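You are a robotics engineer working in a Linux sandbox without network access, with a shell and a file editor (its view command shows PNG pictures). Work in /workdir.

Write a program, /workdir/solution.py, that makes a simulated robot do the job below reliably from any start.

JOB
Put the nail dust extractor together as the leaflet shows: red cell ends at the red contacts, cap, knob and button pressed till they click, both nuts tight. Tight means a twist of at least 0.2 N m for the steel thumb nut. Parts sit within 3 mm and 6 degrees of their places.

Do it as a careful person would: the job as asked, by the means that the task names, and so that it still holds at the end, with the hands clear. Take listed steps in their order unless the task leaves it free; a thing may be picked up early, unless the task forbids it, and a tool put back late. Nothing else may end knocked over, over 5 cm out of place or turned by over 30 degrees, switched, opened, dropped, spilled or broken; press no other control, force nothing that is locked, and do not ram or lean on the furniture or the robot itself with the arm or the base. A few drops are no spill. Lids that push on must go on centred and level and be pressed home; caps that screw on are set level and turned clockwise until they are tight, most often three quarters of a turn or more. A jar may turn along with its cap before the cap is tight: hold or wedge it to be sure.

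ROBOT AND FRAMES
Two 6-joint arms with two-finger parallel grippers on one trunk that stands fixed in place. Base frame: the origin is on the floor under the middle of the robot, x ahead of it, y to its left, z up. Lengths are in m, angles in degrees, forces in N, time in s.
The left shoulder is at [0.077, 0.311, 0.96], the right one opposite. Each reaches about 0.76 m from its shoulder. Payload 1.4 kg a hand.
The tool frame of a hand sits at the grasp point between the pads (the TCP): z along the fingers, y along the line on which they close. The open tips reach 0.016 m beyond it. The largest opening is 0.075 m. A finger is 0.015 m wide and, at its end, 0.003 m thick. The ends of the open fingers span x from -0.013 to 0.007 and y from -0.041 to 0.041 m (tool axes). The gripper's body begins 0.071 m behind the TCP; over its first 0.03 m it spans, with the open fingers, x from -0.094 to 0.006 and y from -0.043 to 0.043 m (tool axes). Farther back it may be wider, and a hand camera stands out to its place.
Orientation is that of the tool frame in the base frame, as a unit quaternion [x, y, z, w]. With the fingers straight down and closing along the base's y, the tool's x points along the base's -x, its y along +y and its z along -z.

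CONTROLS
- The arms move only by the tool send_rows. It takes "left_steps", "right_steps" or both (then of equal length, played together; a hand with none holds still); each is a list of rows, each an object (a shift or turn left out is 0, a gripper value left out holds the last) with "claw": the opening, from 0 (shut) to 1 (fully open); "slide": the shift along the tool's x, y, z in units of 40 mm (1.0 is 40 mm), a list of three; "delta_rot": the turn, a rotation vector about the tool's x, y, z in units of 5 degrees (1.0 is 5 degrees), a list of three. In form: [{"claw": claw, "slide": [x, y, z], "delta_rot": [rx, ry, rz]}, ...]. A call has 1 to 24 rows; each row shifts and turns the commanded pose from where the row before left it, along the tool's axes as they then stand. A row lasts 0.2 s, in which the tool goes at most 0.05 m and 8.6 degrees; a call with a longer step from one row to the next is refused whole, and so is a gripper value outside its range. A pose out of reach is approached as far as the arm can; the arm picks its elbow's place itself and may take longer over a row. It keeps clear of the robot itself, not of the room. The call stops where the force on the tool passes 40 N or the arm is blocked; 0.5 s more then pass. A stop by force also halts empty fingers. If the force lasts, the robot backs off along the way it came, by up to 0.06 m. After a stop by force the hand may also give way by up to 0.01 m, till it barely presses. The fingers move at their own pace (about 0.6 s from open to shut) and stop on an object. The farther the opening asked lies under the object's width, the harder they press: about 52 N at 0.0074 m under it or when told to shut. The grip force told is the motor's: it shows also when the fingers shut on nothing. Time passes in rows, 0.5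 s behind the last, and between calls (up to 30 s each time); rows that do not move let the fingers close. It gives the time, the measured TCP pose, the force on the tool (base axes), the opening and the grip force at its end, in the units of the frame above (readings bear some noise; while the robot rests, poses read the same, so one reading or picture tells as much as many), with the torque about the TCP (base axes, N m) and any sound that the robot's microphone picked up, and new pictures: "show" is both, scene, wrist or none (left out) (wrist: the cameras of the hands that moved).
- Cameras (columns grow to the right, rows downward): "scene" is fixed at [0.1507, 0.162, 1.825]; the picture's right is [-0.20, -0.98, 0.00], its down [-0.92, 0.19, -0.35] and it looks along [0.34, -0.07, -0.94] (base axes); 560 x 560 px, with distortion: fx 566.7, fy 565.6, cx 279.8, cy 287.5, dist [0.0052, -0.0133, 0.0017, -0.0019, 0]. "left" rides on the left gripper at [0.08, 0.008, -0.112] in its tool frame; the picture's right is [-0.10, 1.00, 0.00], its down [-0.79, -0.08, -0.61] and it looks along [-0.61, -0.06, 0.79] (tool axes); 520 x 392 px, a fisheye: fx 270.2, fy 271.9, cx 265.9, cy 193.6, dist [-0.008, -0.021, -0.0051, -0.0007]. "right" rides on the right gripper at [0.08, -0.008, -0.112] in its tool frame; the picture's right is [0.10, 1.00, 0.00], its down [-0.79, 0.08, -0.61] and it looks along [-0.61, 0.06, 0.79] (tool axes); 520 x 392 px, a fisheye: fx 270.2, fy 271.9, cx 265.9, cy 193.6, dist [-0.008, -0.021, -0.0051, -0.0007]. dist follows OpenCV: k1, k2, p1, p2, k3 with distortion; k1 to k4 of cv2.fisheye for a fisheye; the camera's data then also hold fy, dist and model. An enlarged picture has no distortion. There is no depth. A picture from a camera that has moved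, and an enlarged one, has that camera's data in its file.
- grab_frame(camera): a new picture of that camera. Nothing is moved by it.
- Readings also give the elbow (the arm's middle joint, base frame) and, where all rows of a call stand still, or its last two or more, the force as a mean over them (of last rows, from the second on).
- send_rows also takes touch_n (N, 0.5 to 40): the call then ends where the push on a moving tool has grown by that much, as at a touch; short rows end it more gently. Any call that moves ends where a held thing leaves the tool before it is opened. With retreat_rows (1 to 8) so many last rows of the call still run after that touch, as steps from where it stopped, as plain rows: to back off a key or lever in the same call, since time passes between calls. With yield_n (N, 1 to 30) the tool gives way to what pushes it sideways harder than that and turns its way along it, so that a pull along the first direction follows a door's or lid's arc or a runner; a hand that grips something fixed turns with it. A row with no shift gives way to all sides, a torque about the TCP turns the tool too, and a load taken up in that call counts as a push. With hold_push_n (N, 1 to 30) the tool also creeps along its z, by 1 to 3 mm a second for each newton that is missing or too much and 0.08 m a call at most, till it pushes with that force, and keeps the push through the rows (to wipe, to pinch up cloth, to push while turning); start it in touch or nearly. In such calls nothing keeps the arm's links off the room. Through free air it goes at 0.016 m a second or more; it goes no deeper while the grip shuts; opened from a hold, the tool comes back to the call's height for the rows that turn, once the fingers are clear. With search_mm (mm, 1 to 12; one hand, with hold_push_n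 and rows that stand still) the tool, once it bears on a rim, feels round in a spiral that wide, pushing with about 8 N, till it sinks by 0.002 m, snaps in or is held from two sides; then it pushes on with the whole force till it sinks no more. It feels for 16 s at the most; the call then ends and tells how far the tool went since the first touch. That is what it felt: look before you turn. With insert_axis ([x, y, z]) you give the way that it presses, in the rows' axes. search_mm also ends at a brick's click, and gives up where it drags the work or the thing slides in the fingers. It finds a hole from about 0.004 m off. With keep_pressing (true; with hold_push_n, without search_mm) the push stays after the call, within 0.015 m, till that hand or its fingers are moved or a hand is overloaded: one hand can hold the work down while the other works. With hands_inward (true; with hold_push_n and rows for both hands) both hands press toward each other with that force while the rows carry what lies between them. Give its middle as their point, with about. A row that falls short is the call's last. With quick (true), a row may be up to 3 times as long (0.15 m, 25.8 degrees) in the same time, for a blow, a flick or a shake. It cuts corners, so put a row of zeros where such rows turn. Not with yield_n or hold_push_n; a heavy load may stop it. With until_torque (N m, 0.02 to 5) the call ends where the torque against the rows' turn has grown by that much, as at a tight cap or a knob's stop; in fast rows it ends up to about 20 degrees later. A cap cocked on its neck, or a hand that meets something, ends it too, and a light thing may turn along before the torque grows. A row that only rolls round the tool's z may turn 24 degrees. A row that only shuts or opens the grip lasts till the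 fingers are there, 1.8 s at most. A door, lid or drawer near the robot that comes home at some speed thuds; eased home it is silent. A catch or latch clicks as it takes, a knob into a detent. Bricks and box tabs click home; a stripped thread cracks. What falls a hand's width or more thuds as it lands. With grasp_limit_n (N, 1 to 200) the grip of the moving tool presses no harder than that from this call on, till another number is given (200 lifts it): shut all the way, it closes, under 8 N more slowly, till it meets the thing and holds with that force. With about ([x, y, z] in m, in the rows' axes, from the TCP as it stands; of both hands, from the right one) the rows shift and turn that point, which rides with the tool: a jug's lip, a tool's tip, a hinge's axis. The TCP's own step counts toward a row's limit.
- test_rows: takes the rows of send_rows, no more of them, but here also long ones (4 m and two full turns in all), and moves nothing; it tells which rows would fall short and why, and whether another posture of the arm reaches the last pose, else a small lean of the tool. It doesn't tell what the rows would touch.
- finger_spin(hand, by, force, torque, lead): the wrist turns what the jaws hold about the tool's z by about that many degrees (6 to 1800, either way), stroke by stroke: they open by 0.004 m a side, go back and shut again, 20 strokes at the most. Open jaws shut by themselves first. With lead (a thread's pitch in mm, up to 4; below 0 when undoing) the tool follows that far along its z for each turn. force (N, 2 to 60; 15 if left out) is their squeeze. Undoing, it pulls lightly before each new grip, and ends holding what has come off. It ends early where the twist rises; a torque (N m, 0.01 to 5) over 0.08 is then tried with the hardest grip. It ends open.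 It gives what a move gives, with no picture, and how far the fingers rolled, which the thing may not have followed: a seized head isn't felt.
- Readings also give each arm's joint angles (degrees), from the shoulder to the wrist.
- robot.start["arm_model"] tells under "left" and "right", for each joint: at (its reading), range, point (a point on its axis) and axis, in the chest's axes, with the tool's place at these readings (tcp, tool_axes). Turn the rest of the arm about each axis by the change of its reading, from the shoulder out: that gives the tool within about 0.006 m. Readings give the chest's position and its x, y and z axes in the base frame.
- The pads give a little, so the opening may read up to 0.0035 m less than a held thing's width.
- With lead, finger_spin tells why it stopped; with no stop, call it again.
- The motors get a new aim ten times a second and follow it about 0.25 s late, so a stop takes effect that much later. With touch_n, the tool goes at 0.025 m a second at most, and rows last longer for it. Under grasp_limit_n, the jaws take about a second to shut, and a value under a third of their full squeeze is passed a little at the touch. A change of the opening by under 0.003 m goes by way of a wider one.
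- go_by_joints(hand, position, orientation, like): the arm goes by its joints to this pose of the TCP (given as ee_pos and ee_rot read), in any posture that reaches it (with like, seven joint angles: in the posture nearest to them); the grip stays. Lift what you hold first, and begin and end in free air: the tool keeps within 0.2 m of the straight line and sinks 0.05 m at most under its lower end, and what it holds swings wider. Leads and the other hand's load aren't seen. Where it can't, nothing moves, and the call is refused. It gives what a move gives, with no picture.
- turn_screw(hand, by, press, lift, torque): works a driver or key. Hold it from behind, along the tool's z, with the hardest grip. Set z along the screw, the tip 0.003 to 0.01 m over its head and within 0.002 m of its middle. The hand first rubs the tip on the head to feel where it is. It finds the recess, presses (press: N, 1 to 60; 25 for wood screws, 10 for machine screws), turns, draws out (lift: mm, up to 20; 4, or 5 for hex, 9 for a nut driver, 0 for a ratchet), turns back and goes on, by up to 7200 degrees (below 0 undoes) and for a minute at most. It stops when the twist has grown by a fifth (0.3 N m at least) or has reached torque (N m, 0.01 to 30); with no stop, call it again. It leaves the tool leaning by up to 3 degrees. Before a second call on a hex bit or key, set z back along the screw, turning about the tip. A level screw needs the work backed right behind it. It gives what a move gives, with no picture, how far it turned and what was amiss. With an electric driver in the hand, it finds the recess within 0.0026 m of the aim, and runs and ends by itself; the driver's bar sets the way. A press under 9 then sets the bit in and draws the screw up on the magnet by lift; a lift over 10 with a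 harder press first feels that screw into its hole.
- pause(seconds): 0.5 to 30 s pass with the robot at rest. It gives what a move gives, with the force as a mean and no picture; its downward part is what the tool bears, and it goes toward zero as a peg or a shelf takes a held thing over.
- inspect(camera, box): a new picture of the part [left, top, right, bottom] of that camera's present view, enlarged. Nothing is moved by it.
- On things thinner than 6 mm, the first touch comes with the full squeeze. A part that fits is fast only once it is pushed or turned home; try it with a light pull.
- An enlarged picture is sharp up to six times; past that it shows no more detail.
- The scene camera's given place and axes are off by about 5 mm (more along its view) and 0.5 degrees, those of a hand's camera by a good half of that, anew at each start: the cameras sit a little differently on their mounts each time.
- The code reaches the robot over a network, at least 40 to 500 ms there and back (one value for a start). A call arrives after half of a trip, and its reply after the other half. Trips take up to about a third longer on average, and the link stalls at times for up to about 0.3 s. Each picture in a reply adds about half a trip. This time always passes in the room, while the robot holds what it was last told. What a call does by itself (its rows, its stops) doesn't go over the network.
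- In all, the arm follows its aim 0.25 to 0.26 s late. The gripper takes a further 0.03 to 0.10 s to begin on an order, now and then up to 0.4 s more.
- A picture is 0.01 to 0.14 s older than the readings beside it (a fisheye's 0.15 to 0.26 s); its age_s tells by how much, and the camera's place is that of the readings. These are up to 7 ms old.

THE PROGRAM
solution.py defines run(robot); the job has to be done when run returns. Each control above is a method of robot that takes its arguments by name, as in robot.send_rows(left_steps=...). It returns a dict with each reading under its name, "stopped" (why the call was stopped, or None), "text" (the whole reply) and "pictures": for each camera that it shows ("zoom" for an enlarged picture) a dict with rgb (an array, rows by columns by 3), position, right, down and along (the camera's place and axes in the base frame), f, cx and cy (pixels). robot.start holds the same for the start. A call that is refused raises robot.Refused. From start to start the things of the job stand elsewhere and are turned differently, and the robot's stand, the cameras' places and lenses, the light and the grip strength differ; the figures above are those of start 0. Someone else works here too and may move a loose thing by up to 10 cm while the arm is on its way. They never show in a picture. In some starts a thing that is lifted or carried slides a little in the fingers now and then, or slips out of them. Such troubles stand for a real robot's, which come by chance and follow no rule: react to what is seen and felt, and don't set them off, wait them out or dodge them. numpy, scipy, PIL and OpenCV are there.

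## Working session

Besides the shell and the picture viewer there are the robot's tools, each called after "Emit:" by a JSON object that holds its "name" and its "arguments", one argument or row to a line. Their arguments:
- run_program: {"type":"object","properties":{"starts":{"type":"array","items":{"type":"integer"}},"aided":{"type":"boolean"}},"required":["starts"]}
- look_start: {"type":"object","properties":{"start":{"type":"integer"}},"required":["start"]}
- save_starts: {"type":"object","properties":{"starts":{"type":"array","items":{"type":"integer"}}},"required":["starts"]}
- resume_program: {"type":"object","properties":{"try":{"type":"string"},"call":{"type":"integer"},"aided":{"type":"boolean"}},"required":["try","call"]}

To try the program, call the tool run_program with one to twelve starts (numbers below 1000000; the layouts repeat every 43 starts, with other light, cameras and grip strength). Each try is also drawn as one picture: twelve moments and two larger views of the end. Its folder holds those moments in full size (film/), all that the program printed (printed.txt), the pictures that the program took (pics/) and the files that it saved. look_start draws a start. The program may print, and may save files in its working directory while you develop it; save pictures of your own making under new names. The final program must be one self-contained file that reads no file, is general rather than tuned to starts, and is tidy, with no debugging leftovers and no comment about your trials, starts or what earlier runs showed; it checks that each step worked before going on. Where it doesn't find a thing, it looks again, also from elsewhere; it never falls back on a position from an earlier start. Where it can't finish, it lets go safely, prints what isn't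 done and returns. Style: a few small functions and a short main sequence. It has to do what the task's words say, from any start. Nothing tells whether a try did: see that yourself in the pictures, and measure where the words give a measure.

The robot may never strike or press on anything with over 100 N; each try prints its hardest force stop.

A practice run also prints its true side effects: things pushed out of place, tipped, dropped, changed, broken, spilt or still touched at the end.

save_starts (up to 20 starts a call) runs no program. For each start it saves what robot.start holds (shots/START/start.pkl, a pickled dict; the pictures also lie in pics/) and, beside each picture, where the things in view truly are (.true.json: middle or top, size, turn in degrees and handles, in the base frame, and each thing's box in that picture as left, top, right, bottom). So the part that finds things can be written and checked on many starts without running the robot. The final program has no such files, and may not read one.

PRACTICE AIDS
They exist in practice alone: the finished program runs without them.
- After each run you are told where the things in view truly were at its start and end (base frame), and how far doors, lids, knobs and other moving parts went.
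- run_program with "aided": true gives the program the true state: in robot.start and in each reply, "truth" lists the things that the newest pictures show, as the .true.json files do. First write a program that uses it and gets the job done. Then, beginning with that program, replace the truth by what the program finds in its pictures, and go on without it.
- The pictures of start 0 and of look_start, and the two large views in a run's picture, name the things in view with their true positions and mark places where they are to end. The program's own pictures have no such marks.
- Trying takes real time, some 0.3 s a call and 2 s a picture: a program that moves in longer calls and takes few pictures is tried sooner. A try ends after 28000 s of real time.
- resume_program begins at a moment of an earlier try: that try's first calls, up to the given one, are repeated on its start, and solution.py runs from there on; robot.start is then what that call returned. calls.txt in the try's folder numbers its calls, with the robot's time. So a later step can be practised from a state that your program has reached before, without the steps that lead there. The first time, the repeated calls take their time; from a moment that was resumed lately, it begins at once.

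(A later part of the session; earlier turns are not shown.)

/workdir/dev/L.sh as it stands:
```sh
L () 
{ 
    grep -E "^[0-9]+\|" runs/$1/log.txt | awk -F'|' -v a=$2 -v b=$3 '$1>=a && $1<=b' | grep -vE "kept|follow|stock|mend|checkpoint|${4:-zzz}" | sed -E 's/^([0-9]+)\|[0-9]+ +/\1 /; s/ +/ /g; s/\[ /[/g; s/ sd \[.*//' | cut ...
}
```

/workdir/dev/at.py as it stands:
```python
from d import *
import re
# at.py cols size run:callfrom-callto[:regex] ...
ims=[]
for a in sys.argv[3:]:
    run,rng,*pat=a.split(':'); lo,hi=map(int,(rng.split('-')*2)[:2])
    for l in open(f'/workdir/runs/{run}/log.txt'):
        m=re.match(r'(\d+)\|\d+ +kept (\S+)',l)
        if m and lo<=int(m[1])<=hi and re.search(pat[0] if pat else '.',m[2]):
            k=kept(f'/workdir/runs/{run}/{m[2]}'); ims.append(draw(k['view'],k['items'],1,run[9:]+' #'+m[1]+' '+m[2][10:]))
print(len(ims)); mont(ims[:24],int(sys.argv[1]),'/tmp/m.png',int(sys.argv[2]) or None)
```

Emit:
{"name": "run_program", "arguments": {
  "starts": [0,2,4,5,10,12,14,15,16,17,18,19],
  "aided": true
}}

```text
start 0: the program ran to its end; ended at 2040 s after 1310 calls; force stops 0; side effects: none; picture: runs/021_start0/film.png
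truly, at the start (base frame, m): extractor housing middle [0.563, 0.02, 0.798], turned -90.0 degrees; fan motor middle [0.507, 0.464, 0.763], turned 16.0 degrees; fan wheel middle [0.481, 0.273, 0.755], turned -85.0 degrees; battery cell middle [0.5, -0.195, 0.753], turned -90.0 degrees; battery cell middle [0.392, -0.144, 0.75], turned -42.0 degrees; wrist rest middle [0.409, -0.317, 0.767], turned 50.0 degrees; filter frame middle [0.626, 0.233, 0.756], turned -90.0 degrees; pleated filter middle [0.651, 0.393, 0.754], turned -178.0 degrees; pleated filter middle [0.668, -0.342, 0.754], turned -66.0 degrees; copper grille middle [0.625, -0.178, 0.758], turned -13.0 degrees; rubber washer middle [0.367, 0.261, 0.744], turned -148.0 degrees; rubber washer middle [0.378, 0.003, 0.744], turned -142.0 degrees; yellow fan cap middle [0.518, 0.188, 0.752], turned 90.0 degrees; speed knob middle [0.451, 0.182, 0.754], turned -73.0 degrees; power button middle [0.394, 0.216, 0.747], turned 108.0 degrees; steel thumb nut middle [0.5, -0.115, 0.752], turned 90.0 degrees
truly, at the end (base frame, m): extractor housing middle [0.593, 0.033, 0.798], turned -76.0 degrees; fan motor middle [0.636, 0.045, 0.775], turned 14.0 degrees; fan wheel middle [0.635, 0.045, 0.781], turned -91.0 degrees; battery cell middle [0.528, 0.017, 0.784], turned -76.0 degrees; battery cell middle [0.506, 0.012, 0.784], turned 104.0 degrees; wrist rest middle [0.516, 0.014, 0.793], turned 104.0 degrees; filter frame middle [0.636, 0.045, 0.814], turned -76.0 degrees; pleated filter middle [0.646, 0.013, 0.816], turned 104.0 degrees; pleated filter middle [0.629, 0.079, 0.816], turned -76.0 degrees; copper grille middle [0.61, -0.187, 0.758], turned -17.0 degrees; rubber washer middle [0.367, 0.261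, 0.744], turned -148.0 degrees; rubber washer middle [0.378, 0.003, 0.744], turned -142.0 degrees; yellow fan cap middle [0.636, 0.045, 0.796], turned 89.0 degrees; speed knob middle [0.534, -0.053, 0.781], turned -76.0 degrees; power button middle [0.5, 0.081, 0.779], turned 106.0 degrees; steel thumb nut middle [0.5, -0.115, 0.752], turned 90.0 degrees

start 2: the program ran to its end; ended at 2490 s after 1260 calls; force stops 0; side effects: dx nut is still touched; picture: runs/021_start2/film.png
truly, at the start (base frame, m): extractor housing middle [0.413, 0.07, 0.798], turned -90.0 degrees; fan motor middle [0.239, 0.134, 0.767], turned -63.0 degrees; fan wheel middle [0.347, 0.457, 0.755], turned -84.0 degrees; battery cell middle [0.35, -0.145, 0.753], turned -90.0 degrees; battery cell middle [0.203, -0.153, 0.747], turned -116.0 degrees; wrist rest middle [0.312, -0.28, 0.767], turned 96.0 degrees; filter frame middle [0.476, 0.283, 0.756], turned -90.0 degrees; pleated filter middle [0.539, 0.466, 0.753], turned -55.0 degrees; pleated filter middle [0.458, -0.367, 0.751], turned -142.0 degrees; copper grille middle [0.476, -0.143, 0.758], turned -90.0 degrees; rubber washer middle [0.324, 0.365, 0.75], turned 10.0 degrees; rubber washer middle [0.296, -0.1, 0.75], turned -171.0 degrees; yellow fan cap middle [0.385, 0.188, 0.752], turned -1.0 degrees; speed knob middle [0.368, 0.284, 0.754], turned 1.0 degrees; power button middle [0.269, 0.271, 0.753], turned -143.0 degrees; steel thumb nut middle [0.357, -0.056, 0.752], turned 41.0 degrees
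truly, at the end (base frame, m): extractor housing middle [0.405, 0.049, 0.798], turned -100.0 degrees; fan motor middle [0.449, 0.042, 0.776], turned -10.0 degrees; fan wheel middle [0.449, 0.042, 0.781], turned -116.0 degrees; battery cell middle [0.316, 0.066, 0.784], turned 80.0 degrees; battery cell middle [0.339, 0.061, 0.784], turned -101.0 degrees; wrist rest middle [0.328, 0.063, 0.793], turned -101.0 degrees; filter frame middle [0.449, 0.042, 0.814], turned -100.0 degrees; pleated filter middle [0.456, 0.076, 0.816], turned -101.0 degrees; pleated filter middle [0.443, 0.008, 0.816], turned -100.0 degrees; copper grille middle [0.449, 0.042, 0.829], turned -101.0 degrees; rubber washer middle [0.436, -0.031, 0.833], turned -73.0 degrees; rubber washer middle [0.462, 0.114, 0.833], turned -138.0 degrees; yellow fan cap middle [0.449, 0.042, 0.797], turned -41.0 degrees; speed knob middle [0.316, -0.005, 0.781], turned -56.0 degrees; power button middle [0.34, 0.131, 0.779], turned -111.0 degrees; steel thumb nut middle [0.462, 0.114, 0.843], turned 106.0 degrees

start 4: the program ran to its end; ended at 2585 s after 1351 calls; force stops 1, the hardest at 40 N; side effects: none; picture: runs/021_start4/film.png
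truly, at the start (base frame, m): extractor housing middle [0.413, -0.08, 0.798], turned -90.0 degrees; fan motor middle [0.239, 0.03, 0.767], turned -139.0 degrees; fan wheel middle [0.292, 0.293, 0.755], turned -47.0 degrees; battery cell middle [0.335, -0.264, 0.753], turned -156.0 degrees; battery cell middle [0.228, -0.298, 0.747], turned -107.0 degrees; wrist rest middle [0.318, -0.41, 0.767], turned -90.0 degrees; filter frame middle [0.476, 0.133, 0.756], turned -90.0 degrees; pleated filter middle [0.454, 0.402, 0.748], turned 67.0 degrees; pleated filter middle [0.423, -0.492, 0.751], turned -87.0 degrees; copper grille middle [0.476, -0.293, 0.758], turned -90.0 degrees; rubber washer middle [0.217, 0.159, 0.744], turned 179.0 degrees; rubber washer middle [0.365, 0.144, 0.75], turned -53.0 degrees; yellow fan cap middle [0.368, 0.088, 0.752], turned 90.0 degrees; speed knob middle [0.321, 0.121, 0.754], turned 30.0 degrees; power button middle [0.271, 0.176, 0.753], turned -77.0 degrees; steel thumb nut middle [0.373, -0.213, 0.752], turned -125.0 degrees
truly, at the end (base frame, m): extractor housing middle [0.423, -0.08, 0.798], turned -94.0 degrees; fan motor middle [0.468, -0.082, 0.775], turned -94.0 degrees; fan wheel middle [0.468, -0.082, 0.781], turned -158.0 degrees; battery cell middle [0.333, -0.075, 0.784], turned 86.0 degrees; battery cell middle [0.357, -0.077, 0.784], turned -94.0 degrees; wrist rest middle [0.345, -0.076, 0.793], turned 86.0 degrees; filter frame middle [0.468, -0.084, 0.814], turned -94.0 degrees; pleated filter middle [0.465, -0.119, 0.816], turned 86.0 degrees; pleated filter middle [0.469, -0.05, 0.816], turned -94.0 degrees; copper grille middle [0.468, -0.083, 0.828], turned -94.0 degrees; rubber washer middle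 [0.463, -0.157, 0.832], turned 127.0 degrees; rubber washer middle [0.472, -0.009, 0.832], turned -44.0 degrees; yellow fan cap middle [0.468, -0.082, 0.796], turned 71.0 degrees; speed knob middle [0.341, -0.144, 0.781], turned 12.0 degrees; power button middle [0.349, -0.006, 0.779], turned -66.0 degrees; steel thumb nut middle [0.472, -0.009, 0.843], turned 147.0 degrees

start 5: the program ran to its end; ended at 1313 s after 802 calls; force stops 0; side effects: none; picture: runs/021_start5/film.png
truly, at the start (base frame, m): extractor housing middle [0.513, 0.02, 0.798], turned -90.0 degrees; fan motor middle [0.319, 0.26, 0.763], turned 95.0 degrees; fan wheel middle [0.457, 0.415, 0.754], turned 21.0 degrees; battery cell middle [0.45, -0.195, 0.753], turned -90.0 degrees; battery cell middle [0.381, -0.247, 0.753], turned -56.0 degrees; wrist rest middle [0.353, -0.355, 0.766], turned 42.0 degrees; filter frame middle [0.576, 0.233, 0.756], turned -90.0 degrees; pleated filter middle [0.608, 0.441, 0.752], turned -54.0 degrees; pleated filter middle [0.535, -0.358, 0.754], turned -40.0 degrees; copper grille middle [0.582, -0.164, 0.758], turned 8.0 degrees; rubber washer middle [0.327, -0.099, 0.744], turned -164.0 degrees; rubber washer middle [0.662, 0.095, 0.748], turned 26.0 degrees; yellow fan cap middle [0.45, 0.128, 0.752], turned -97.0 degrees; speed knob middle [0.384, 0.134, 0.754], turned 156.0 degrees; power button middle [0.336, 0.146, 0.747], turned -155.0 degrees; steel thumb nut middle [0.435, -0.105, 0.752], turned 150.0 degrees
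truly, at the end (base frame, m): extractor housing middle [0.513, 0.02, 0.798], turned -90.0 degrees; fan motor middle [0.558, 0.02, 0.775], turned 180.0 degrees; fan wheel middle [0.557, 0.02, 0.781], turned -54.0 degrees; battery cell middle [0.446, 0.021, 0.784], turned -90.0 degrees; battery cell middle [0.423, 0.02, 0.784], turned 90.0 degrees; wrist rest middle [0.435, 0.02, 0.793], turned 90.0 degrees; filter frame middle [0.558, 0.021, 0.814], turned -90.0 degrees; pleated filter middle [0.558, 0.055, 0.816], turned -90.0 degrees; pleated filter middle [0.558, -0.014, 0.816], turned -90.0 degrees; copper grille middle [0.557, 0.019, 0.828], turned 90.0 degrees; rubber washer middle [0.557, 0.094, 0.832], turned -136.0 degrees; rubber washer middle [0.662, 0.095, 0.748], turned 26.0 degrees; yellow fan cap middle [0.558, 0.02, 0.796], turned -111.0 degrees; speed knob middle [0.435, -0.049, 0.781], turned 141.0 degrees; power button middle [0.435, 0.089, 0.779], turned -171.0 degrees; steel thumb nut middle [0.435, -0.105, 0.752], turned 150.0 degrees

start 10: the program ran to its end; ended at 816 s after 428 calls; force stops 0; side effects: none; picture: runs/021_start10/film.png
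truly, at the start (base frame, m): extractor housing middle [0.363, 0.02, 0.798], turned -90.0 degrees; fan motor middle [0.357, 0.362, 0.769], turned 24.0 degrees; fan wheel middle [0.202, 0.306, 0.754], turned 100.0 degrees; battery cell middle [0.306, -0.264, 0.753], turned -118.0 degrees; battery cell middle [0.264, -0.2, 0.753], turned -86.0 degrees; wrist rest middle [0.218, -0.35, 0.765], turned -57.0 degrees; filter frame middle [0.426, 0.233, 0.756], turned -90.0 degrees; pleated filter middle [0.457, 0.451, 0.752], turned 35.0 degrees; pleated filter middle [0.372, -0.33, 0.754], turned -91.0 degrees; copper grille middle [0.426, -0.193, 0.758], turned -90.0 degrees; rubber washer middle [0.25, 0.496, 0.744], turned -75.0 degrees; rubber washer middle [0.352, 0.496, 0.744], turned -109.0 degrees; yellow fan cap middle [0.329, 0.227, 0.752], turned 11.0 degrees; speed knob middle [0.282, 0.142, 0.754], turned -14.0 degrees; power button middle [0.184, 0.118, 0.747], turned 177.0 degrees; steel thumb nut middle [0.321, -0.148, 0.752], turned 152.0 degrees
truly, at the end (base frame, m): extractor housing middle [0.363, 0.02, 0.798], turned -90.0 degrees; fan motor middle [0.408, 0.02, 0.775], turned 0.0 degrees; fan wheel middle [0.407, 0.021, 0.781], turned -52.0 degrees; battery cell middle [0.296, 0.019, 0.784], turned -90.0 degrees; battery cell middle [0.273, 0.02, 0.784], turned 90.0 degrees; wrist rest middle [0.218, -0.35, 0.765], turned -57.0 degrees; filter frame middle [0.426, 0.233, 0.756], turned -90.0 degrees; pleated filter middle [0.457, 0.452, 0.752], turned 35.0 degrees; pleated filter middle [0.372, -0.33, 0.754], turned -91.0 degrees; copper grille middle [0.426, -0.193, 0.758], turned -90.0 degrees; rubber washer middle [0.25, 0.496, 0.744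], turned -75.0 degrees; rubber washer middle [0.352, 0.496, 0.744], turned -109.0 degrees; yellow fan cap middle [0.408, 0.02, 0.796], turned -19.0 degrees; speed knob middle [0.285, -0.049, 0.781], turned -15.0 degrees; power button middle [0.184, 0.118, 0.747], turned 177.0 degrees; steel thumb nut middle [0.321, -0.148, 0.752], turned 152.0 degrees

start 12: the program ran to its end; ended at 2735 s after 1470 calls; force stops 0; side effects: none; picture: runs/021_start12/film.png
truly, at the start (base frame, m): extractor housing middle [0.563, 0.12, 0.798], turned -90.0 degrees; fan motor middle [0.539, 0.578, 0.763], turned 78.0 degrees; fan wheel middle [0.449, 0.439, 0.755], turned -43.0 degrees; battery cell middle [0.5, -0.095, 0.753], turned -90.0 degrees; battery cell middle [0.432, -0.144, 0.753], turned -98.0 degrees; wrist rest middle [0.482, -0.243, 0.767], turned -6.0 degrees; filter frame middle [0.626, 0.333, 0.756], turned -90.0 degrees; pleated filter middle [0.69, 0.542, 0.751], turned -120.0 degrees; pleated filter middle [0.639, -0.268, 0.754], turned 108.0 degrees; copper grille middle [0.621, -0.072, 0.758], turned -168.0 degrees; rubber washer middle [0.385, 0.282, 0.744], turned -161.0 degrees; rubber washer middle [0.44, 0.323, 0.75], turned -173.0 degrees; yellow fan cap middle [0.518, 0.288, 0.752], turned 90.0 degrees; speed knob middle [0.494, 0.24, 0.754], turned -114.0 degrees; power button middle [0.38, 0.076, 0.747], turned -45.0 degrees; steel thumb nut middle [0.484, -0.031, 0.752], turned 166.0 degrees
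truly, at the end (base frame, m): extractor housing middle [0.561, 0.122, 0.798], turned -89.0 degrees; fan motor middle [0.605, 0.124, 0.775], turned 91.0 degrees; fan wheel middle [0.604, 0.124, 0.781], turned -52.0 degrees; battery cell middle [0.471, 0.12, 0.784], turned 91.0 degrees; battery cell middle [0.494, 0.12, 0.784], turned -89.0 degrees; wrist rest middle [0.482, 0.12, 0.793], turned 91.0 degrees; filter frame middle [0.605, 0.122, 0.814], turned -88.0 degrees; pleated filter middle [0.606, 0.088, 0.816], turned -89.0 degrees; pleated filter middle [0.605, 0.158, 0.816], turned 92.0 degrees; copper grille middle [0.605, 0.124, 0.828], turned -89.0 degrees; rubber washer middle [0.607, 0.05, 0.832], turned 172.0 degrees; rubber washer middle [0.603, 0.197, 0.832], turned 173.0 degrees; speed knob middle [0.484, 0.052, 0.781], turned -157.0 degrees; power button middle [0.481, 0.189, 0.779], turned -28.0 degrees; steel thumb nut middle [0.604, 0.197, 0.843], turned 125.0 degrees; steel thumb nut middle [0.607, 0.049, 0.848], turned 85.0 degrees

start 14: the program ran to its end; ended at 2347 s after 1210 calls; force stops 0; side effects: none; picture: runs/021_start14/film.png
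truly, at the start (base frame, m): extractor housing middle [0.463, 0.07, 0.798], turned -90.0 degrees; fan motor middle [0.278, 0.322, 0.763], turned 118.0 degrees; fan wheel middle [0.327, 0.523, 0.749], turned 157.0 degrees; battery cell middle [0.4, -0.145, 0.753], turned -90.0 degrees; battery cell middle [0.299, -0.135, 0.751], turned 12.0 degrees; wrist rest middle [0.408, -0.345, 0.764], turned -2.0 degrees; filter frame middle [0.526, 0.283, 0.756], turned -90.0 degrees; pleated filter middle [0.497, 0.494, 0.752], turned -23.0 degrees; pleated filter middle [0.606, -0.304, 0.754], turned 123.0 degrees; copper grille middle [0.526, -0.143, 0.758], turned -90.0 degrees; rubber washer middle [0.259, -0.02, 0.744], turned -114.0 degrees; rubber washer middle [0.318, -0.075, 0.75], turned -31.0 degrees; yellow fan cap middle [0.418, 0.238, 0.752], turned 90.0 degrees; speed knob middle [0.373, 0.238, 0.754], turned 90.0 degrees; power button middle [0.275, 0.268, 0.747], turned 98.0 degrees; steel thumb nut middle [0.409, -0.067, 0.752], turned 21.0 degrees
truly, at the end (base frame, m): extractor housing middle [0.463, 0.071, 0.798], turned -90.0 degrees; fan motor middle [0.507, 0.071, 0.775], turned 180.0 degrees; fan wheel middle [0.507, 0.071, 0.781], turned 50.0 degrees; battery cell middle [0.373, 0.07, 0.784], turned 90.0 degrees; battery cell middle [0.396, 0.07, 0.784], turned -90.0 degrees; wrist rest middle [0.384, 0.071, 0.793], turned 90.0 degrees; filter frame middle [0.508, 0.071, 0.814], turned -90.0 degrees; pleated filter middle [0.508, 0.108, 0.816], turned -90.0 degrees; pleated filter middle [0.509, 0.036, 0.816], turned 91.0 degrees; copper grille middle [0.508, 0.071, 0.828], turned -90.0 degrees; rubber washer middle [0.508, -0.004, 0.832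], turned -68.0 degrees; rubber washer middle [0.507, 0.145, 0.832], turned 12.0 degrees; yellow fan cap middle [0.507, 0.071, 0.796], turned 60.0 degrees; speed knob middle [0.385, 0.002, 0.781], turned 60.0 degrees; power button middle [0.385, 0.14, 0.779], turned 128.0 degrees; steel thumb nut middle [0.508, 0.145, 0.843], turned -84.0 degrees

start 15: the program ran to its end; ended at 2692 s after 1361 calls; force stops 0; side effects: dx nut is still touched; picture: runs/021_start15/film.png
truly, at the start (base frame, m): extractor housing middle [0.52, -0.005, 0.798], turned -91.0 degrees; fan motor middle [0.334, 0.291, 0.763], turned 3.0 degrees; fan wheel middle [0.437, 0.413, 0.75], turned -177.0 degrees; battery cell middle [0.454, -0.219, 0.753], turned -91.0 degrees; battery cell middle [0.376, -0.244, 0.753], turned -48.0 degrees; wrist rest middle [0.668, -0.394, 0.765], turned 1.0 degrees; filter frame middle [0.586, 0.207, 0.756], turned -91.0 degrees; pleated filter middle [0.625, 0.405, 0.752], turned -48.0 degrees; pleated filter middle [0.53, -0.407, 0.753], turned -108.0 degrees; copper grille middle [0.571, -0.2, 0.758], turned 79.0 degrees; rubber washer middle [0.34, -0.03, 0.744], turned -148.0 degrees; rubber washer middle [0.488, 0.222, 0.75], turned 109.0 degrees; yellow fan cap middle [0.483, 0.12, 0.752], turned 136.0 degrees; speed knob middle [0.417, 0.204, 0.754], turned 31.0 degrees; power button middle [0.334, 0.125, 0.747], turned -120.0 degrees; steel thumb nut middle [0.456, -0.139, 0.752], turned 89.0 degrees
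truly, at the end (base frame, m): extractor housing middle [0.521, -0.005, 0.798], turned -91.0 degrees; fan motor middle [0.566, -0.006, 0.775], turned 89.0 degrees; fan wheel middle [0.566, -0.006, 0.781], turned 100.0 degrees; battery cell middle [0.455, -0.004, 0.784], turned -91.0 degrees; battery cell middle [0.431, -0.003, 0.784], turned 89.0 degrees; wrist rest middle [0.443, -0.003, 0.793], turned 89.0 degrees; filter frame middle [0.566, -0.007, 0.814], turned -91.0 degrees; pleated filter middle [0.568, 0.029, 0.816], turned -91.0 degrees; pleated filter middle [0.566, -0.042, 0.816], turned -91.0 degrees; copper grille middle [0.565, -0.007, 0.828], turned 89.0 degrees; rubber washer middle [0.567, 0.068, 0.832], turned -136.0 degrees; rubber washer middle [0.564, -0.08, 0.832], turned 94.0 degrees; yellow fan cap middle [0.566, -0.006, 0.796], turned 124.0 degrees; speed knob middle [0.442, -0.072, 0.781], turned 2.0 degrees; power button middle [0.445, 0.066, 0.779], turned -119.0 degrees; steel thumb nut middle [0.568, 0.068, 0.843], turned 16.0 degrees

start 16: the program ran to its end; ended at 2389 s after 1182 calls; force stops 0; side effects: none; picture: runs/021_start16/film.png
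truly, at the start (base frame, m): extractor housing middle [0.413, -0.03, 0.798], turned -90.0 degrees; fan motor middle [0.386, 0.406, 0.763], turned -175.0 degrees; fan wheel middle [0.274, 0.326, 0.755], turned 58.0 degrees; battery cell middle [0.35, -0.245, 0.753], turned -90.0 degrees; battery cell middle [0.239, -0.275, 0.75], turned -29.0 degrees; wrist rest middle [0.289, -0.414, 0.765], turned 165.0 degrees; filter frame middle [0.476, 0.183, 0.756], turned -90.0 degrees; pleated filter middle [0.478, 0.418, 0.751], turned -152.0 degrees; pleated filter middle [0.456, -0.406, 0.754], turned -87.0 degrees; copper grille middle [0.458, -0.218, 0.758], turned -84.0 degrees; rubber washer middle [0.248, -0.003, 0.747], turned -137.0 degrees; rubber washer middle [0.282, 0.142, 0.75], turned 173.0 degrees; yellow fan cap middle [0.43, 0.077, 0.752], turned 90.0 degrees; speed knob middle [0.366, 0.192, 0.754], turned -32.0 degrees; power button middle [0.25, 0.185, 0.75], turned 105.0 degrees; steel thumb nut middle [0.35, -0.165, 0.752], turned 90.0 degrees
truly, at the end (base frame, m): extractor housing middle [0.413, -0.03, 0.798], turned -90.0 degrees; fan motor middle [0.458, -0.029, 0.775], turned -180.0 degrees; fan wheel middle [0.457, -0.029, 0.781], turned -52.0 degrees; battery cell middle [0.324, -0.03, 0.784], turned 90.0 degrees; battery cell middle [0.347, -0.03, 0.784], turned -90.0 degrees; wrist rest middle [0.335, -0.03, 0.793], turned -90.0 degrees; filter frame middle [0.457, -0.029, 0.814], turned -90.0 degrees; pleated filter middle [0.457, -0.064, 0.816], turned -89.0 degrees; pleated filter middle [0.457, 0.005, 0.816], turned -90.0 degrees; copper grille middle [0.457, -0.031, 0.828], turned -90.0 degrees; rubber washer middle [0.458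, -0.104, 0.832], turned 104.0 degrees; rubber washer middle [0.458, 0.045, 0.832], turned -170.0 degrees; yellow fan cap middle [0.458, -0.029, 0.796], turned 136.0 degrees; speed knob middle [0.335, -0.099, 0.781], turned -75.0 degrees; power button middle [0.335, 0.039, 0.779], turned 63.0 degrees; steel thumb nut middle [0.458, -0.104, 0.843], turned 0.0 degrees

start 17: the program ran to its end; ended at 1113 s after 487 calls; force stops 0; side effects: none; picture: runs/021_start17/film.png
truly, at the start (base frame, m): extractor housing middle [0.525, 0.026, 0.798], turned 85.0 degrees; fan motor middle [0.418, 0.245, 0.769], turned -90.0 degrees; fan wheel middle [0.413, 0.424, 0.751], turned 166.0 degrees; battery cell middle [0.461, -0.199, 0.753], turned 138.0 degrees; battery cell middle [0.361, -0.181, 0.753], turned -152.0 degrees; wrist rest middle [0.555, -0.327, 0.767], turned 1.0 degrees; filter frame middle [0.576, 0.233, 0.756], turned -90.0 degrees; pleated filter middle [0.556, 0.395, 0.754], turned -108.0 degrees; pleated filter middle [0.675, -0.359, 0.753], turned -145.0 degrees; copper grille middle [0.576, -0.193, 0.758], turned -90.0 degrees; rubber washer middle [0.32, 0.29, 0.744], turned 171.0 degrees; rubber washer middle [0.359, 0.326, 0.75], turned -91.0 degrees; yellow fan cap middle [0.457, 0.182, 0.752], turned 94.0 degrees; speed knob middle [0.423, 0.188, 0.754], turned 90.0 degrees; power button middle [0.365, 0.081, 0.753], turned 38.0 degrees; steel thumb nut middle [0.45, -0.115, 0.752], turned 90.0 degrees
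truly, at the end (base frame, m): extractor housing middle [0.523, 0.026, 0.798], turned 84.0 degrees; fan motor middle [0.478, 0.031, 0.775], turned -96.0 degrees; fan wheel middle [0.478, 0.03, 0.781], turned 121.0 degrees; battery cell middle [0.461, -0.199, 0.753], turned 138.0 degrees; battery cell middle [0.361, -0.181, 0.753], turned -150.0 degrees; wrist rest middle [0.555, -0.327, 0.767], turned 1.0 degrees; filter frame middle [0.576, 0.233, 0.756], turned -90.0 degrees; pleated filter middle [0.556, 0.395, 0.754], turned -108.0 degrees; pleated filter middle [0.675, -0.359, 0.753], turned -145.0 degrees; copper grille middle [0.576, -0.193, 0.758], turned -90.0 degrees; rubber washer middle [0.32, 0.29, 0.744], turned 171.0 degrees; rubber washer middle [0.359, 0.326, 0.75], turned -91.0 degrees; yellow fan cap middle [0.478, 0.031, 0.796], turned 73.0 degrees; speed knob middle [0.423, 0.188, 0.754], turned 90.0 degrees; power button middle [0.365, 0.081, 0.753], turned 38.0 degrees; steel thumb nut middle [0.45, -0.115, 0.752], turned 90.0 degrees

start 18: the program ran to its end; ended at 2619 s after 1295 calls; force stops 0; side effects: dx nut is still touched; picture: runs/021_start18/film.png
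truly, at the start (base frame, m): extractor housing middle [0.429, -0.072, 0.798], turned -90.0 degrees; fan motor middle [0.302, 0.172, 0.769], turned 54.0 degrees; fan wheel middle [0.29, 0.298, 0.755], turned -90.0 degrees; battery cell middle [0.365, -0.286, 0.753], turned -90.0 degrees; battery cell middle [0.23, -0.227, 0.747], turned 45.0 degrees; wrist rest middle [0.299, -0.375, 0.767], turned -6.0 degrees; filter frame middle [0.493, 0.141, 0.756], turned -90.0 degrees; pleated filter middle [0.445, 0.327, 0.753], turned 174.0 degrees; pleated filter middle [0.503, -0.512, 0.751], turned -36.0 degrees; copper grille middle [0.491, -0.285, 0.758], turned -90.0 degrees; rubber washer middle [0.242, 0.132, 0.744], turned 22.0 degrees; rubber washer middle [0.395, 0.051, 0.75], turned 76.0 degrees; yellow fan cap middle [0.385, 0.097, 0.752], turned 90.0 degrees; speed knob middle [0.316, 0.104, 0.754], turned -95.0 degrees; power button middle [0.251, 0.037, 0.747], turned -8.0 degrees; steel thumb nut middle [0.361, -0.227, 0.752], turned 160.0 degrees
truly, at the end (base frame, m): extractor housing middle [0.429, -0.072, 0.798], turned -91.0 degrees; fan motor middle [0.474, -0.073, 0.775], turned -1.0 degrees; fan wheel middle [0.474, -0.073, 0.781], turned 151.0 degrees; battery cell middle [0.339, -0.07, 0.784], turned 89.0 degrees; battery cell middle [0.363, -0.071, 0.784], turned -90.0 degrees; wrist rest middle [0.351, -0.071, 0.793], turned 89.0 degrees; filter frame middle [0.474, -0.072, 0.814], turned -90.0 degrees; pleated filter middle [0.474, -0.107, 0.816], turned 89.0 degrees; pleated filter middle [0.474, -0.038, 0.816], turned -90.0 degrees; copper grille middle [0.474, -0.072, 0.828], turned -91.0 degrees; rubber washer middle [0.472,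 -0.147, 0.832], turned -38.0 degrees; rubber washer middle [0.475, 0.002, 0.832], turned 104.0 degrees; yellow fan cap middle [0.474, -0.073, 0.796], turned 60.0 degrees; speed knob middle [0.35, -0.14, 0.781], turned -110.0 degrees; power button middle [0.352, -0.002, 0.779], turned 22.0 degrees; steel thumb nut middle [0.475, 0.002, 0.843], turned 81.0 degrees

start 19: the program ran to its end; ended at 2515 s after 1555 calls; force stops 0; side effects: dx grille is still touched; picture: runs/021_start19/film.png
truly, at the start (base frame, m): extractor housing middle [0.413, 0.02, 0.798], turned -90.0 degrees; fan motor middle [0.236, 0.12, 0.766], turned -118.0 degrees; fan wheel middle [0.258, 0.294, 0.755], turned -5.0 degrees; battery cell middle [0.33, -0.224, 0.753], turned 139.0 degrees; battery cell middle [0.231, -0.179, 0.747], turned 30.0 degrees; wrist rest middle [0.276, -0.372, 0.765], turned -88.0 degrees; filter frame middle [0.476, 0.233, 0.756], turned -90.0 degrees; pleated filter middle [0.461, 0.42, 0.753], turned -47.0 degrees; pleated filter middle [0.45, -0.423, 0.751], turned -150.0 degrees; copper grille middle [0.505, -0.168, 0.758], turned 89.0 degrees; rubber washer middle [0.226, 0.004, 0.744], turned -133.0 degrees; rubber washer middle [0.361, 0.306, 0.75], turned -133.0 degrees; yellow fan cap middle [0.368, 0.188, 0.752], turned 90.0 degrees; speed knob middle [0.333, 0.14, 0.754], turned -177.0 degrees; power button middle [0.264, 0.214, 0.753], turned 169.0 degrees; steel thumb nut middle [0.35, -0.115, 0.752], turned 90.0 degrees
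truly, at the end (base frame, m): extractor housing middle [0.414, 0.02, 0.798], turned -90.0 degrees; fan motor middle [0.458, 0.021, 0.775], turned -180.0 degrees; fan wheel middle [0.458, 0.022, 0.781], turned -105.0 degrees; battery cell middle [0.347, 0.019, 0.784], turned -90.0 degrees; battery cell middle [0.324, 0.02, 0.784], turned 90.0 degrees; wrist rest middle [0.336, 0.019, 0.793], turned 90.0 degrees; filter frame middle [0.46, 0.021, 0.814], turned -90.0 degrees; pleated filter middle [0.476, 0.055, 0.82], turned -89.0 degrees; pleated filter middle [0.459, -0.015, 0.816], turned -90.0 degrees; copper grille middle [0.46, 0.017, 0.867], turned 90.0 degrees; rubber washer middle [0.226, 0.004, 0.744], turned -133.0 degrees; rubber washer middle [0.361, 0.306, 0.75], turned -133.0 degrees; yellow fan cap middle [0.458, 0.021, 0.796], turned 75.0 degrees; speed knob middle [0.336, -0.049, 0.781], turned 169.0 degrees; power button middle [0.336, 0.089, 0.779], turned -161.0 degrees; steel thumb nut middle [0.35, -0.115, 0.752], turned 90.0 degrees
```

```bash
cd /workdir; cat dev/ev.py; python dev/ev.py 021 | cut -c1-900
```

```text
"""ev.py batch: one line per try: events per step"""
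import sys,glob,re
for d in sorted(glob.glob(f'/workdir/runs/{sys.argv[1]}_start*'),key=lambda d:int(d.split('start')[1])):
    if sys.argv[2:] and d.split('start')[1] not in sys.argv[2:]: continue
    out=[]; cur=None
    for l in open(d+'/log.txt',errors='ignore'):
        m=re.match(r'(\d+)\|(\d+) +(.*)',l)
        if not m: continue
        n,t=m[1],m[3]
        if t.startswith('====='): cur=[t[6:9]+'@'+n,[]]; out.append(cur)
        elif cur is None: continue
        elif t.startswith('plan ') and 'strokes' not in t: a=re.search(r'(left|right) (\w+) cost ([\d.]+) tilt ([\d.]+)',t); cur[1].append(a[2][:2].replace('se','S')+a[1][0]+str(round(float(a[4]))))
        elif t.startswith('plan strokes'): cur[1].append('span'+t.split()[4])
        elif t.startswith('TROUBLE'): cur[1].append('!'+n+':'+' '.join(w for w in t.split()[1:] if w not in('the','does','is','in','to','its'))[:28])
        elif t.startswith('stock'): cur[1].append('stock')
        elif t.startswith('lost'): cur[1].append('lost')
        elif 'kept' in t and '_missed' in t: cur[1].append('x')
        elif t.startswith('twist'): cur[1].append('T' if 'True' in t else 't')
        elif t.startswith('GIVEN') or t.startswith('DONE') or 'Traceback' in t: cur[1].append(t[:34])
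        elif 'STOP' in t and 'torque' not in t: cur[1].append('STOP'+n+t[t.index('STOP')+4:][:24])
    print(d.split('start')[1]+':',' | '.join(h+' '+re.sub(r'(?<=\b[tTx]) (?=[tTx]\b)','',' '.join(e)) for h,e in out if len(e)>1+(h[:3]=='mot')))
0: fil@478 Sr45 Sr45 | fil@527 shl40 Sl35 Sl35 | gri@601 Sr45 xxxxxxxx !1174:grille not go Sr45 Sr45 !1208:a place out of reach stock stock stock GIVEN UP no grille is found within DONE
2: cel@267 Sl30 rel0 rel0 rel0 rel0 rel0 rel0 rel0 rer15 Sr5 | kno@387 Sl5 Sl5 | wri@469 Sr0 Sr5 Sr0 | fra@514 Sl5 STOP533 stopped in row 10 (left !533:left arm was stopped: stoppe Sl5 !554:frame has slipped out of fin STOP555 stopped in row 1 (left  Sl25 | gri@683 Sr20 xx | was@807 Sl5 xx | nut@948 Sl5 Sl0 t | tig@996 span180 tttttttttttTT | nut@1106 Sr20 txtx GIVEN UP wall clock 2490.00
4: cel@202 rer0 Sr5 | kno@311 Sr10 Sr10 Sr10 Sr10 Sr10 Sr10 | but@387 Sr10 Sl5 | wri@440 Sr5 Sr5 x | was@692 Sl10 Sl10 xx STOP788 stopped in row 8 (left  !788:left arm was stopped: stoppe Sl10 | was@858 rel20 rel15 Sr10 xx | nut@982 Sr10 Sr10 txtxt | tig@1084 span180 ttttttttttttttTT | nut@1228 Sr5 Sr10 Sr5 Sr0 Sr0 Sr0 Sr0 Sr0 Sr20 Sr5 Sr0 Sr5 Sr20 Sr5 Sr0 Sr5 Sr0 Sr20 Sr5 Sr0 GIVEN UP the nut could not be fitt DONE
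5: fil@457 Sl30 Sl30 | gri@553 rer20 Sr40 | was@714 stock stock stock GIVEN UP no washer is found within DONE
10: fan@93 Sl25 Sl30 | cel@183 Sr0 Sr0 | but@306 Sl5 Sl5 Sl5 Sl10 Sl10 Sl10 Sl10 Sl10 Sl5 Sl10 Sl5 Sl10 Sl5 Sl10 Sl10 Sl10 Sl10 Sl10 Sl5 Sl10 GIVEN UP the button could not be f DONE
12: mot@27 stock Sl25 STOP67 stopped in row 9 (left  !67:left arm was stopped: stoppe Sl25 Sl25 | cel@213 rer5 Sl20 | fra@478 Sl25 !496:housing not seen Sl30 | fil@561 rer30 rer20 Sl25 | fil@645 shl47 Sl40 Sl45 Sl45 !723:fingers have missed filter Sl45 Sl45 | gri@798 rer30 Sl35 STOP844 stopped in row 10 (left !844:left arm was stopped: stoppe Sl35 | nut@987 Sl25 txt | tig@1116 span120 ttttttttttttttttttTtTtTtTT | nut@1294 Sl35 Sl35 txtxt | tig@1406 span60 tttttttt GIVEN UP wall clock 2735.10
14: cel@229 Sl5 Sl10 | wri@366 Sr10 Sr10 | fil@441 Sl15 Sl15 Sl15 | fil@480 Sr25 Sr25 | nut@715 Sl10 txtxt | tig@803 span165 tttttttttttttTtTT | nut@947 Sr25 txtxt | tig@1049 span105 tttttttttttttttttttttTT DONE
15: mot@29 stock Sl30 Sl30 STOP73 stopped in row 9 (left  !73:left arm was stopped: stoppe Sl30 Sl30 | kno@348 Sl15 x | fil@586 Sl25 Sl25 | was@735 Sl25 xx | nut@874 Sl25 Sl30 txtxt | tig@980 span90 tttttttttttttttttttttttTT | nut@1139 Sr30 t | tig@1180 span60 tttttttttttttttttttttttttttt GIVEN UP wall clock 2691.70
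16: cel@229 rer15 Sr10 | kno@303 Sl5 Sl5 | but@350 Sl20 Sr10 | wri@407 Sr5 Sr0 | fil@501 Sr20 Sr20 | was@635 Sl5 x | was@706 Sr5 Sr5 Sr5 Sr5 !734:hand not get place Sr5 Sr5 Sr5 Sr5 Sr5 Sr5 Sr5 Sr5 Sr5 | nut@810 Sl15 t | tig@860 span135 tttttttttttttttTT | nut@986 Sr10 Sr5 txt | tig@1046 span180 ttttttttttttTtTT DONE
17: cel@175 shl30 shl30 shl30 shl30 shl30 shl30 shr40 shr40 shr40 shr40 shr40 shr40 shr40 shr40 shr40 shr40 shr40 shr40 shr40 shr40 GIVEN UP the cell could not be fit DONE
18: cel@242 rer10 Sl5 | wri@402 Sr0 xx | gri@643 Sr5 x | was@739 Sl20 x | nut@852 Sr20 Sr20 txtxt | tig@966 span135 tttttttttttttttTT | nut@1117 Sr10 Sr20 txt | tig@1188 span180 ttttttttttt GIVEN UP wall clock 2618.50
19: mot@29 stock Sl30 !63:left arm was stopped: out of Sl0 x | wri@384 Sr0 Sr0 | gri@552 Sr20 xxxxx !685:grille not sit well fingers Sr20 !718:grille has slipped out of fi STOP719 stopped in row 1 (right Sr20 xxxxxxxx !969:grille not go Sr40 xxxxxx !1171:grille not sit well fingers Sr20 xxxxxx !1335:grille not sit well fingers Sr40 xxxxxxx GIVEN UP wall clock 2514.60
```

```bash
cd /workdir; . dev/L.sh; echo ---10; W=130 L 021_start10 306 330 'TEXT'; echo ---4; W=130 L 021_start4 1228 1252 'TEXT'; echo ---16; W=130 L 021_start16 706 745 TEXT; echo ---17;  W=150 L 021_start17 175 215 TEXT
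```

```text
---10
306 check_seat knob 0.55 [0.27 -0.88 0.31 0. -0. 0. ] shown 1.00
306 check_seat knob 0.65 [-0.67 1.15 2.62 -0.27 0.25 -0. ] shown 1.00
306 rise 3.02 0.55 0.65
306 ===== button
306 plan button left seat cost 5.03 tilt 5.00 17 41 33 [-44. 23. 134. 29. -4. 41.] [-44. 34. 105. 45. -0. -4.]
313 relocated button 0.72 [-3.38 -4.47 -3.94 -1.98 -0.5 0.07] z 741.53 tilt 1.91
313 plan button left seat cost 5.46 tilt 5.00 17 41 33 [-46. 21. 137. 24. -4. 43.] [-44. 34. 105. 45. -0. -4.]
319 relocated button 0.73 [0.09 0.25 -0.72 -0.73 -0.38 -0. ] z 740.80 tilt 0.82
319 plan button left seat cost 5.51 tilt 5.00 17 41 33 [-46. 22. 137. 24. -4. 43.] [-44. 34. 105. 45. -0. -4.]
325 relocated button 0.73 [0.21 0.04 -0.37 0. -0.31 0. ] z 740.43 tilt 0.31
325 plan button left seat cost 5.52 tilt 10.00 17 41 33 [-44. 25. 134. 28. -7. 40.] [-44. 39. 99. 52. 0. -4.]
---4
1228 ===== nut
1228 plan nut right seat cost 2.57 tilt 5.00 25.50 41.50 41.50 [50. 20. 136. 15. 2. 24.] [22. 39. 80. 54. 5. 37.]
1234 TRUTH extractor housing (0.423, -0.08, 0.798) -94.00 0 
1234 TRUTH fan motor (0.468, -0.082, 0.775) -94.00 0 
1234 TRUTH fan wheel (0.468, -0.082, 0.781) -158.00 0 
1234 TRUTH filter frame (0.468, -0.084, 0.814) -94.00 0 
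1234 TRUTH pleated filter (0.465, -0.119, 0.816) 86.00 0 
1234 TRUTH pleated filter (0.469, -0.05, 0.816) -94.00 0 
1234 TRUTH copper grille (0.468, -0.083, 0.828) -94.00 0 
1234 TRUTH rubber washer (0.463, -0.157, 0.832) 127.00 0 
1234 TRUTH rubber washer (0.472, -0.009, 0.832) -44.00 0 
1234 TRUTH yellow fan cap (0.468, -0.082, 0.796) 71.00 0 
1234 TRUTH speed knob (0.341, -0.144, 0.781) 12.00 0 
1234 TRUTH power button (0.349, -0.006, 0.779) -66.00 0 
1234 TRUTH steel thumb nut (0.472, -0.009, 0.843) 147.00 0 
1234 relocated nut 0.56 [2.51 -2.62 2.09 16.42 -0.83 0.77] z 747.74 tilt 16.77
1234 plan nut right seat cost 2.43 tilt 10.00 25.50 49.50 41.50 [40. 8. 154. -5. 20. 47.] [20. 35. 86. 47. 6. 23.]
1241 relocated nut 0.56 [-0.69 -0.01 0.91 -7.85 -1.74 -1. ] z 748.65 tilt 10.05
1241 plan nut right seat cost 2.47 tilt 5.00 25.50 49.50 41.50 [48. 12. 146. 5. 7. 41.] [22. 39. 80. 54. 5. 37.]
1245 relocated nut 0.45 [0.5 1.64 -3.12 14.85 2.76 1.81] z 745.53 tilt 23.56
1245 plan nut right seat cost 2.52 tilt 0.00 25.50 41.50 41.50 [41. 11. 151. -2. 18. 47.] [23. 43. 74. 61. 2. 36.]
1252 relocated nut 0.54 [0.31 -1.54 1.59 -11.42 -3.16 -1.84] z 747.12 tilt 13.27
1252 plan nut right seat cost 2.49 tilt 0.00 25.50 49.50 41.50 [49. 14. 145. 6. 6. 40.] [23. 43. 74. 61. 2. 36.]
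---16
706 check_seat washer 0.65 [0.39 0.43 -0.02 0. 0. 0. ] shown 0.50
706 check_seat washer 0.71 [-0.03 0.02 0.07 -0.1 0.15 0. ] shown 0.52
706 rise 0.11 0.65 0.71
706 ===== washer
706 plan washer right seat cost 1.28 tilt 5.00 19 43 24 [60. 39. 104. 35. -4. 16.] [26. 52. 60. 66. 1. 6.]
711 relocated washer 0.60 [0.21 -0.42 -4.1 3.15 -12.48 0.96] z 744.62 tilt 17.62
711 plan washer right seat cost 3.43 tilt 5.00 19 35 24 [65. 42. 102. 36. -16. 11.] [19. 53. 59. 73. 6. -62.]
714 relocated washer 0.48 [-2.77 -3.46 10.54 11.08 8.25 3.55] z 755.16 tilt 14.93
714 plan washer right seat cost 1.97 tilt 5.00 19 43 24 [58. 27. 124. 12. 1. 20.] [26. 52. 60. 66. 1. 6.]
717 relocated washer 0.67 [2.52 2.23 -8.98 -10.89 -9.91 -3.87] z 746.18 tilt 19.30
717 plan washer right seat cost 3.46 tilt 5.00 19 35 24 [66. 34. 117. 19. -14. 27.] [26. 52. 60. 66. 1. 6.]
720 relocated washer 0.66 [0.53 0.74 -0.05 0.2 -1.61 0.06] z 746.13 tilt 20.92
722 check_place washer 0.57 [-1.5 0.42 -0.76 0.28 1.97 0.12] shown 1.00
725 check_place washer 0.56 [0.59 -0.53 -0.37 -0.41 0.32 -0.14] shown 1.00
727 sink 1.44 [0.09 1.07 -0.01 -0.02 -0.06 0.07]
729 sink 0.79 [0.02 0.12 -0.06 0.04 -0.08 -0.01]
731 sink 1.11 [0.01 0.1 -0.03 0.07 -0.07 0.05]
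733 sink 1.46 [0.04 0.14 -0.06 0.09 -0.11 0.07]
734 TROUBLE the hand does not get to its place
738 plan washer right seat cost 3.68 tilt 5.00 19 35 24 [66. 41. 103. 35. -17. 10.] [19. 53. 59. 73. 6. -62.]
741 relocated washer 0.50 [-1.61 -2.64 10.91 12.65 4.48 4.29] z 755.92 tilt 19.53
741 plan washer right seat cost 2.44 tilt 5.00 19 43 24 [60. 25. 129. 5. -2. 20.] [26. 52. 60. 66. 1. 6.]
744 relocated washer 0.67 [2.57 2.2 -10.25 -12.43 -5.13 -4.4 ] z 745.67 tilt 19.29
744 plan washer right seat cost 3.75 tilt 5.00 19 35 24 [66. 41. 104. 35. -17. 10.] [19. 53. 59. 73. 6. -62.]
---17
175 check_seat cap 0.72 [0.16 0.1 0.14 -0.02 -0.02 0. ] shown 0.84
175 check_seat cap 0.74 [-1.06 0.84 2.05 -0.17 0.07 0. ] shown 0.84
175 rise 2.48 0.72 0.74
175 ===== cell
175 plan cell left shove cost 11.30 tilt 30.00 0 0 0 [-18. 62. 59. 29. -2. -12.] [-23. 66. 52. 33. -0. -8.]
177 housing left 0.60 [-0.89 -1.46 -0.16 -0.11 0.16 -0.14]
180 sink 0.81 [-0.02 0.84 -0.02 0.09 0.03 0.02]
181 settled [-0.14 -0.84 0.46 -0.08 0.29 -0.14]
185 housing left 0.63 [15.1 22.06 -0.21 -0.03 -0.04 8.22]
185 plan cell left shove cost 11.44 tilt 30.00 0 0 0 [-18. 62. 58. 30. -2. -11.] [-23. 66. 51. 33. -0. -8.]
187 housing left 0.60 [-0.64 -0.42 -0.37 0.03 0. -0.15]
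190 sink 0.89 [0.02 0.95 -0.03 0.07 -0.02 -0.03]
191 settled [-0.72 0.95 -0.19 0.21 0.44 0.04]
195 housing left 0.63 [14.07 22.11 -0.01 -0.06 -0.02 8.33]
195 plan cell left shove cost 11.47 tilt 30.00 0 0 0 [-18. 62. 58. 30. -2. -11.] [-23. 66. 51. 33. -0. -8.]
197 housing left 0.58 [-1.02 -0.81 -0.3 0.01 0.03 -0.24]
201 sink 0.84 [-0.04 0.93 -0.02 -0.02 0.02 -0.02]
202 settled [-0.03 0.25 0.05 -0.41 0.28 0.15]
206 TRUTH fan motor (0.48, 0.03, 0.775) -95.00 0 
206 TRUTH yellow fan cap (0.48, 0.03, 0.796) 74.00 0 
206 housing left 0.63 [13.79 21.39 -0.26 -0.01 0. 8.3 ]
206 plan cell left shove cost 11.41 tilt 30.00 0 0 0 [-18. 62. 58. 30. -2. -11.] [-23. 66. 51. 33. -0. -7.]
208 housing left 0.59 [-0.74 -0.3 -0.15 0.02 0. -0.2 ]
212 sink 0.84 [-0. 0.72 0.09 -0.05 0.09 0.01]
214 sink 0.30 [0.01 0.37 0. 0.03 -0.01 -0.04]
215 settled [-0.07 1.14 -1.37 -0.26 0.29 -0.08]
```

```bash
cd /workdir; grep -E "^(18[1-5])\|" runs/021_start17/log.txt | cut -c1-200; grep -E "^(31[4-9])\|" runs/021_start10/log.txt | cut -c1-200; cd dev; python at.py 4 480 '021_start10:306-325' '021_start4:1228-1245' '021_start16:707-717' '021_start2:267-290:reloc'
```

```text
181|54   mend 0 [ 0.    0.05  0.   -0.02  0.28 -0.  ] tilt [-0.16 -0.24] dz -0.43 [1.42 1.23 0.85]
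181|54 settled [-0.14 -0.84  0.46 -0.08  0.29 -0.14]
182|54     follow [-0.66  0.48  0.67 -0.59 -2.94  0.57] [-1.69  1.52 -2.94  1.34  0.94  1.48] [0.6  1.86 1.3  1.3  1.22 0.95] 50.69
183|54     follow [-0.01 -0.14  0.09 -0.    0.1   0.1 ] [ 0.54 -1.92 -1.62  3.51 -0.28 -0.46] [0.6  2.6  1.3  1.3  1.22 0.95] 48.50
184|54     follow [ 0.05  0.29 -0.23  0.02  0.05  0.44] [-2.3  -2.35  5.67  0.17 -0.72  1.87] [0.6  2.33 0.85 1.3  1.22 0.95] 54.92
185|55 housing left 0.63 [15.1  22.06 -0.21 -0.03 -0.04  8.22] sd [15.01 15.01  0.48  0.14  0.13  8.  ]
185|55   kept views/065_housing
185|63 plan cell left shove cost 11.44 tilt 30.00 0 0 0 [-18.  62.  58.  30.  -2. -11.] [-23.  66.  51.  33.  -0.  -8.]
315|67     follow [-0.16 -0.06 -0.11 -0.11  0.44  0.74] [  0.     5.26   9.15 -14.58   0.     0.  ] [0.   1.06 0.85 1.35 0.   0.  ] 128.80
316|67   kept views/107_relocate_button
318|67     follow [ 0.14 -0.17 -0.42  0.48 -0.45 -0.54] [ 4.92 10.04 -6.53  0.77 -2.28 -5.07] [0.6  1.26 1.3  1.3  1.22 0.95] 104.69
319|67   kept views/108_relocate_button
319|67 relocated button 0.73 [ 0.09  0.25 -0.72 -0.73 -0.38 -0.  ] z 740.80 tilt 0.82
319|70 plan button left seat cost 5.51 tilt 5.00 17 41 33 [-46.  22. 137.  24.  -4.  43.] [-44.  34. 105.  45.  -0.  -4.]
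21
```

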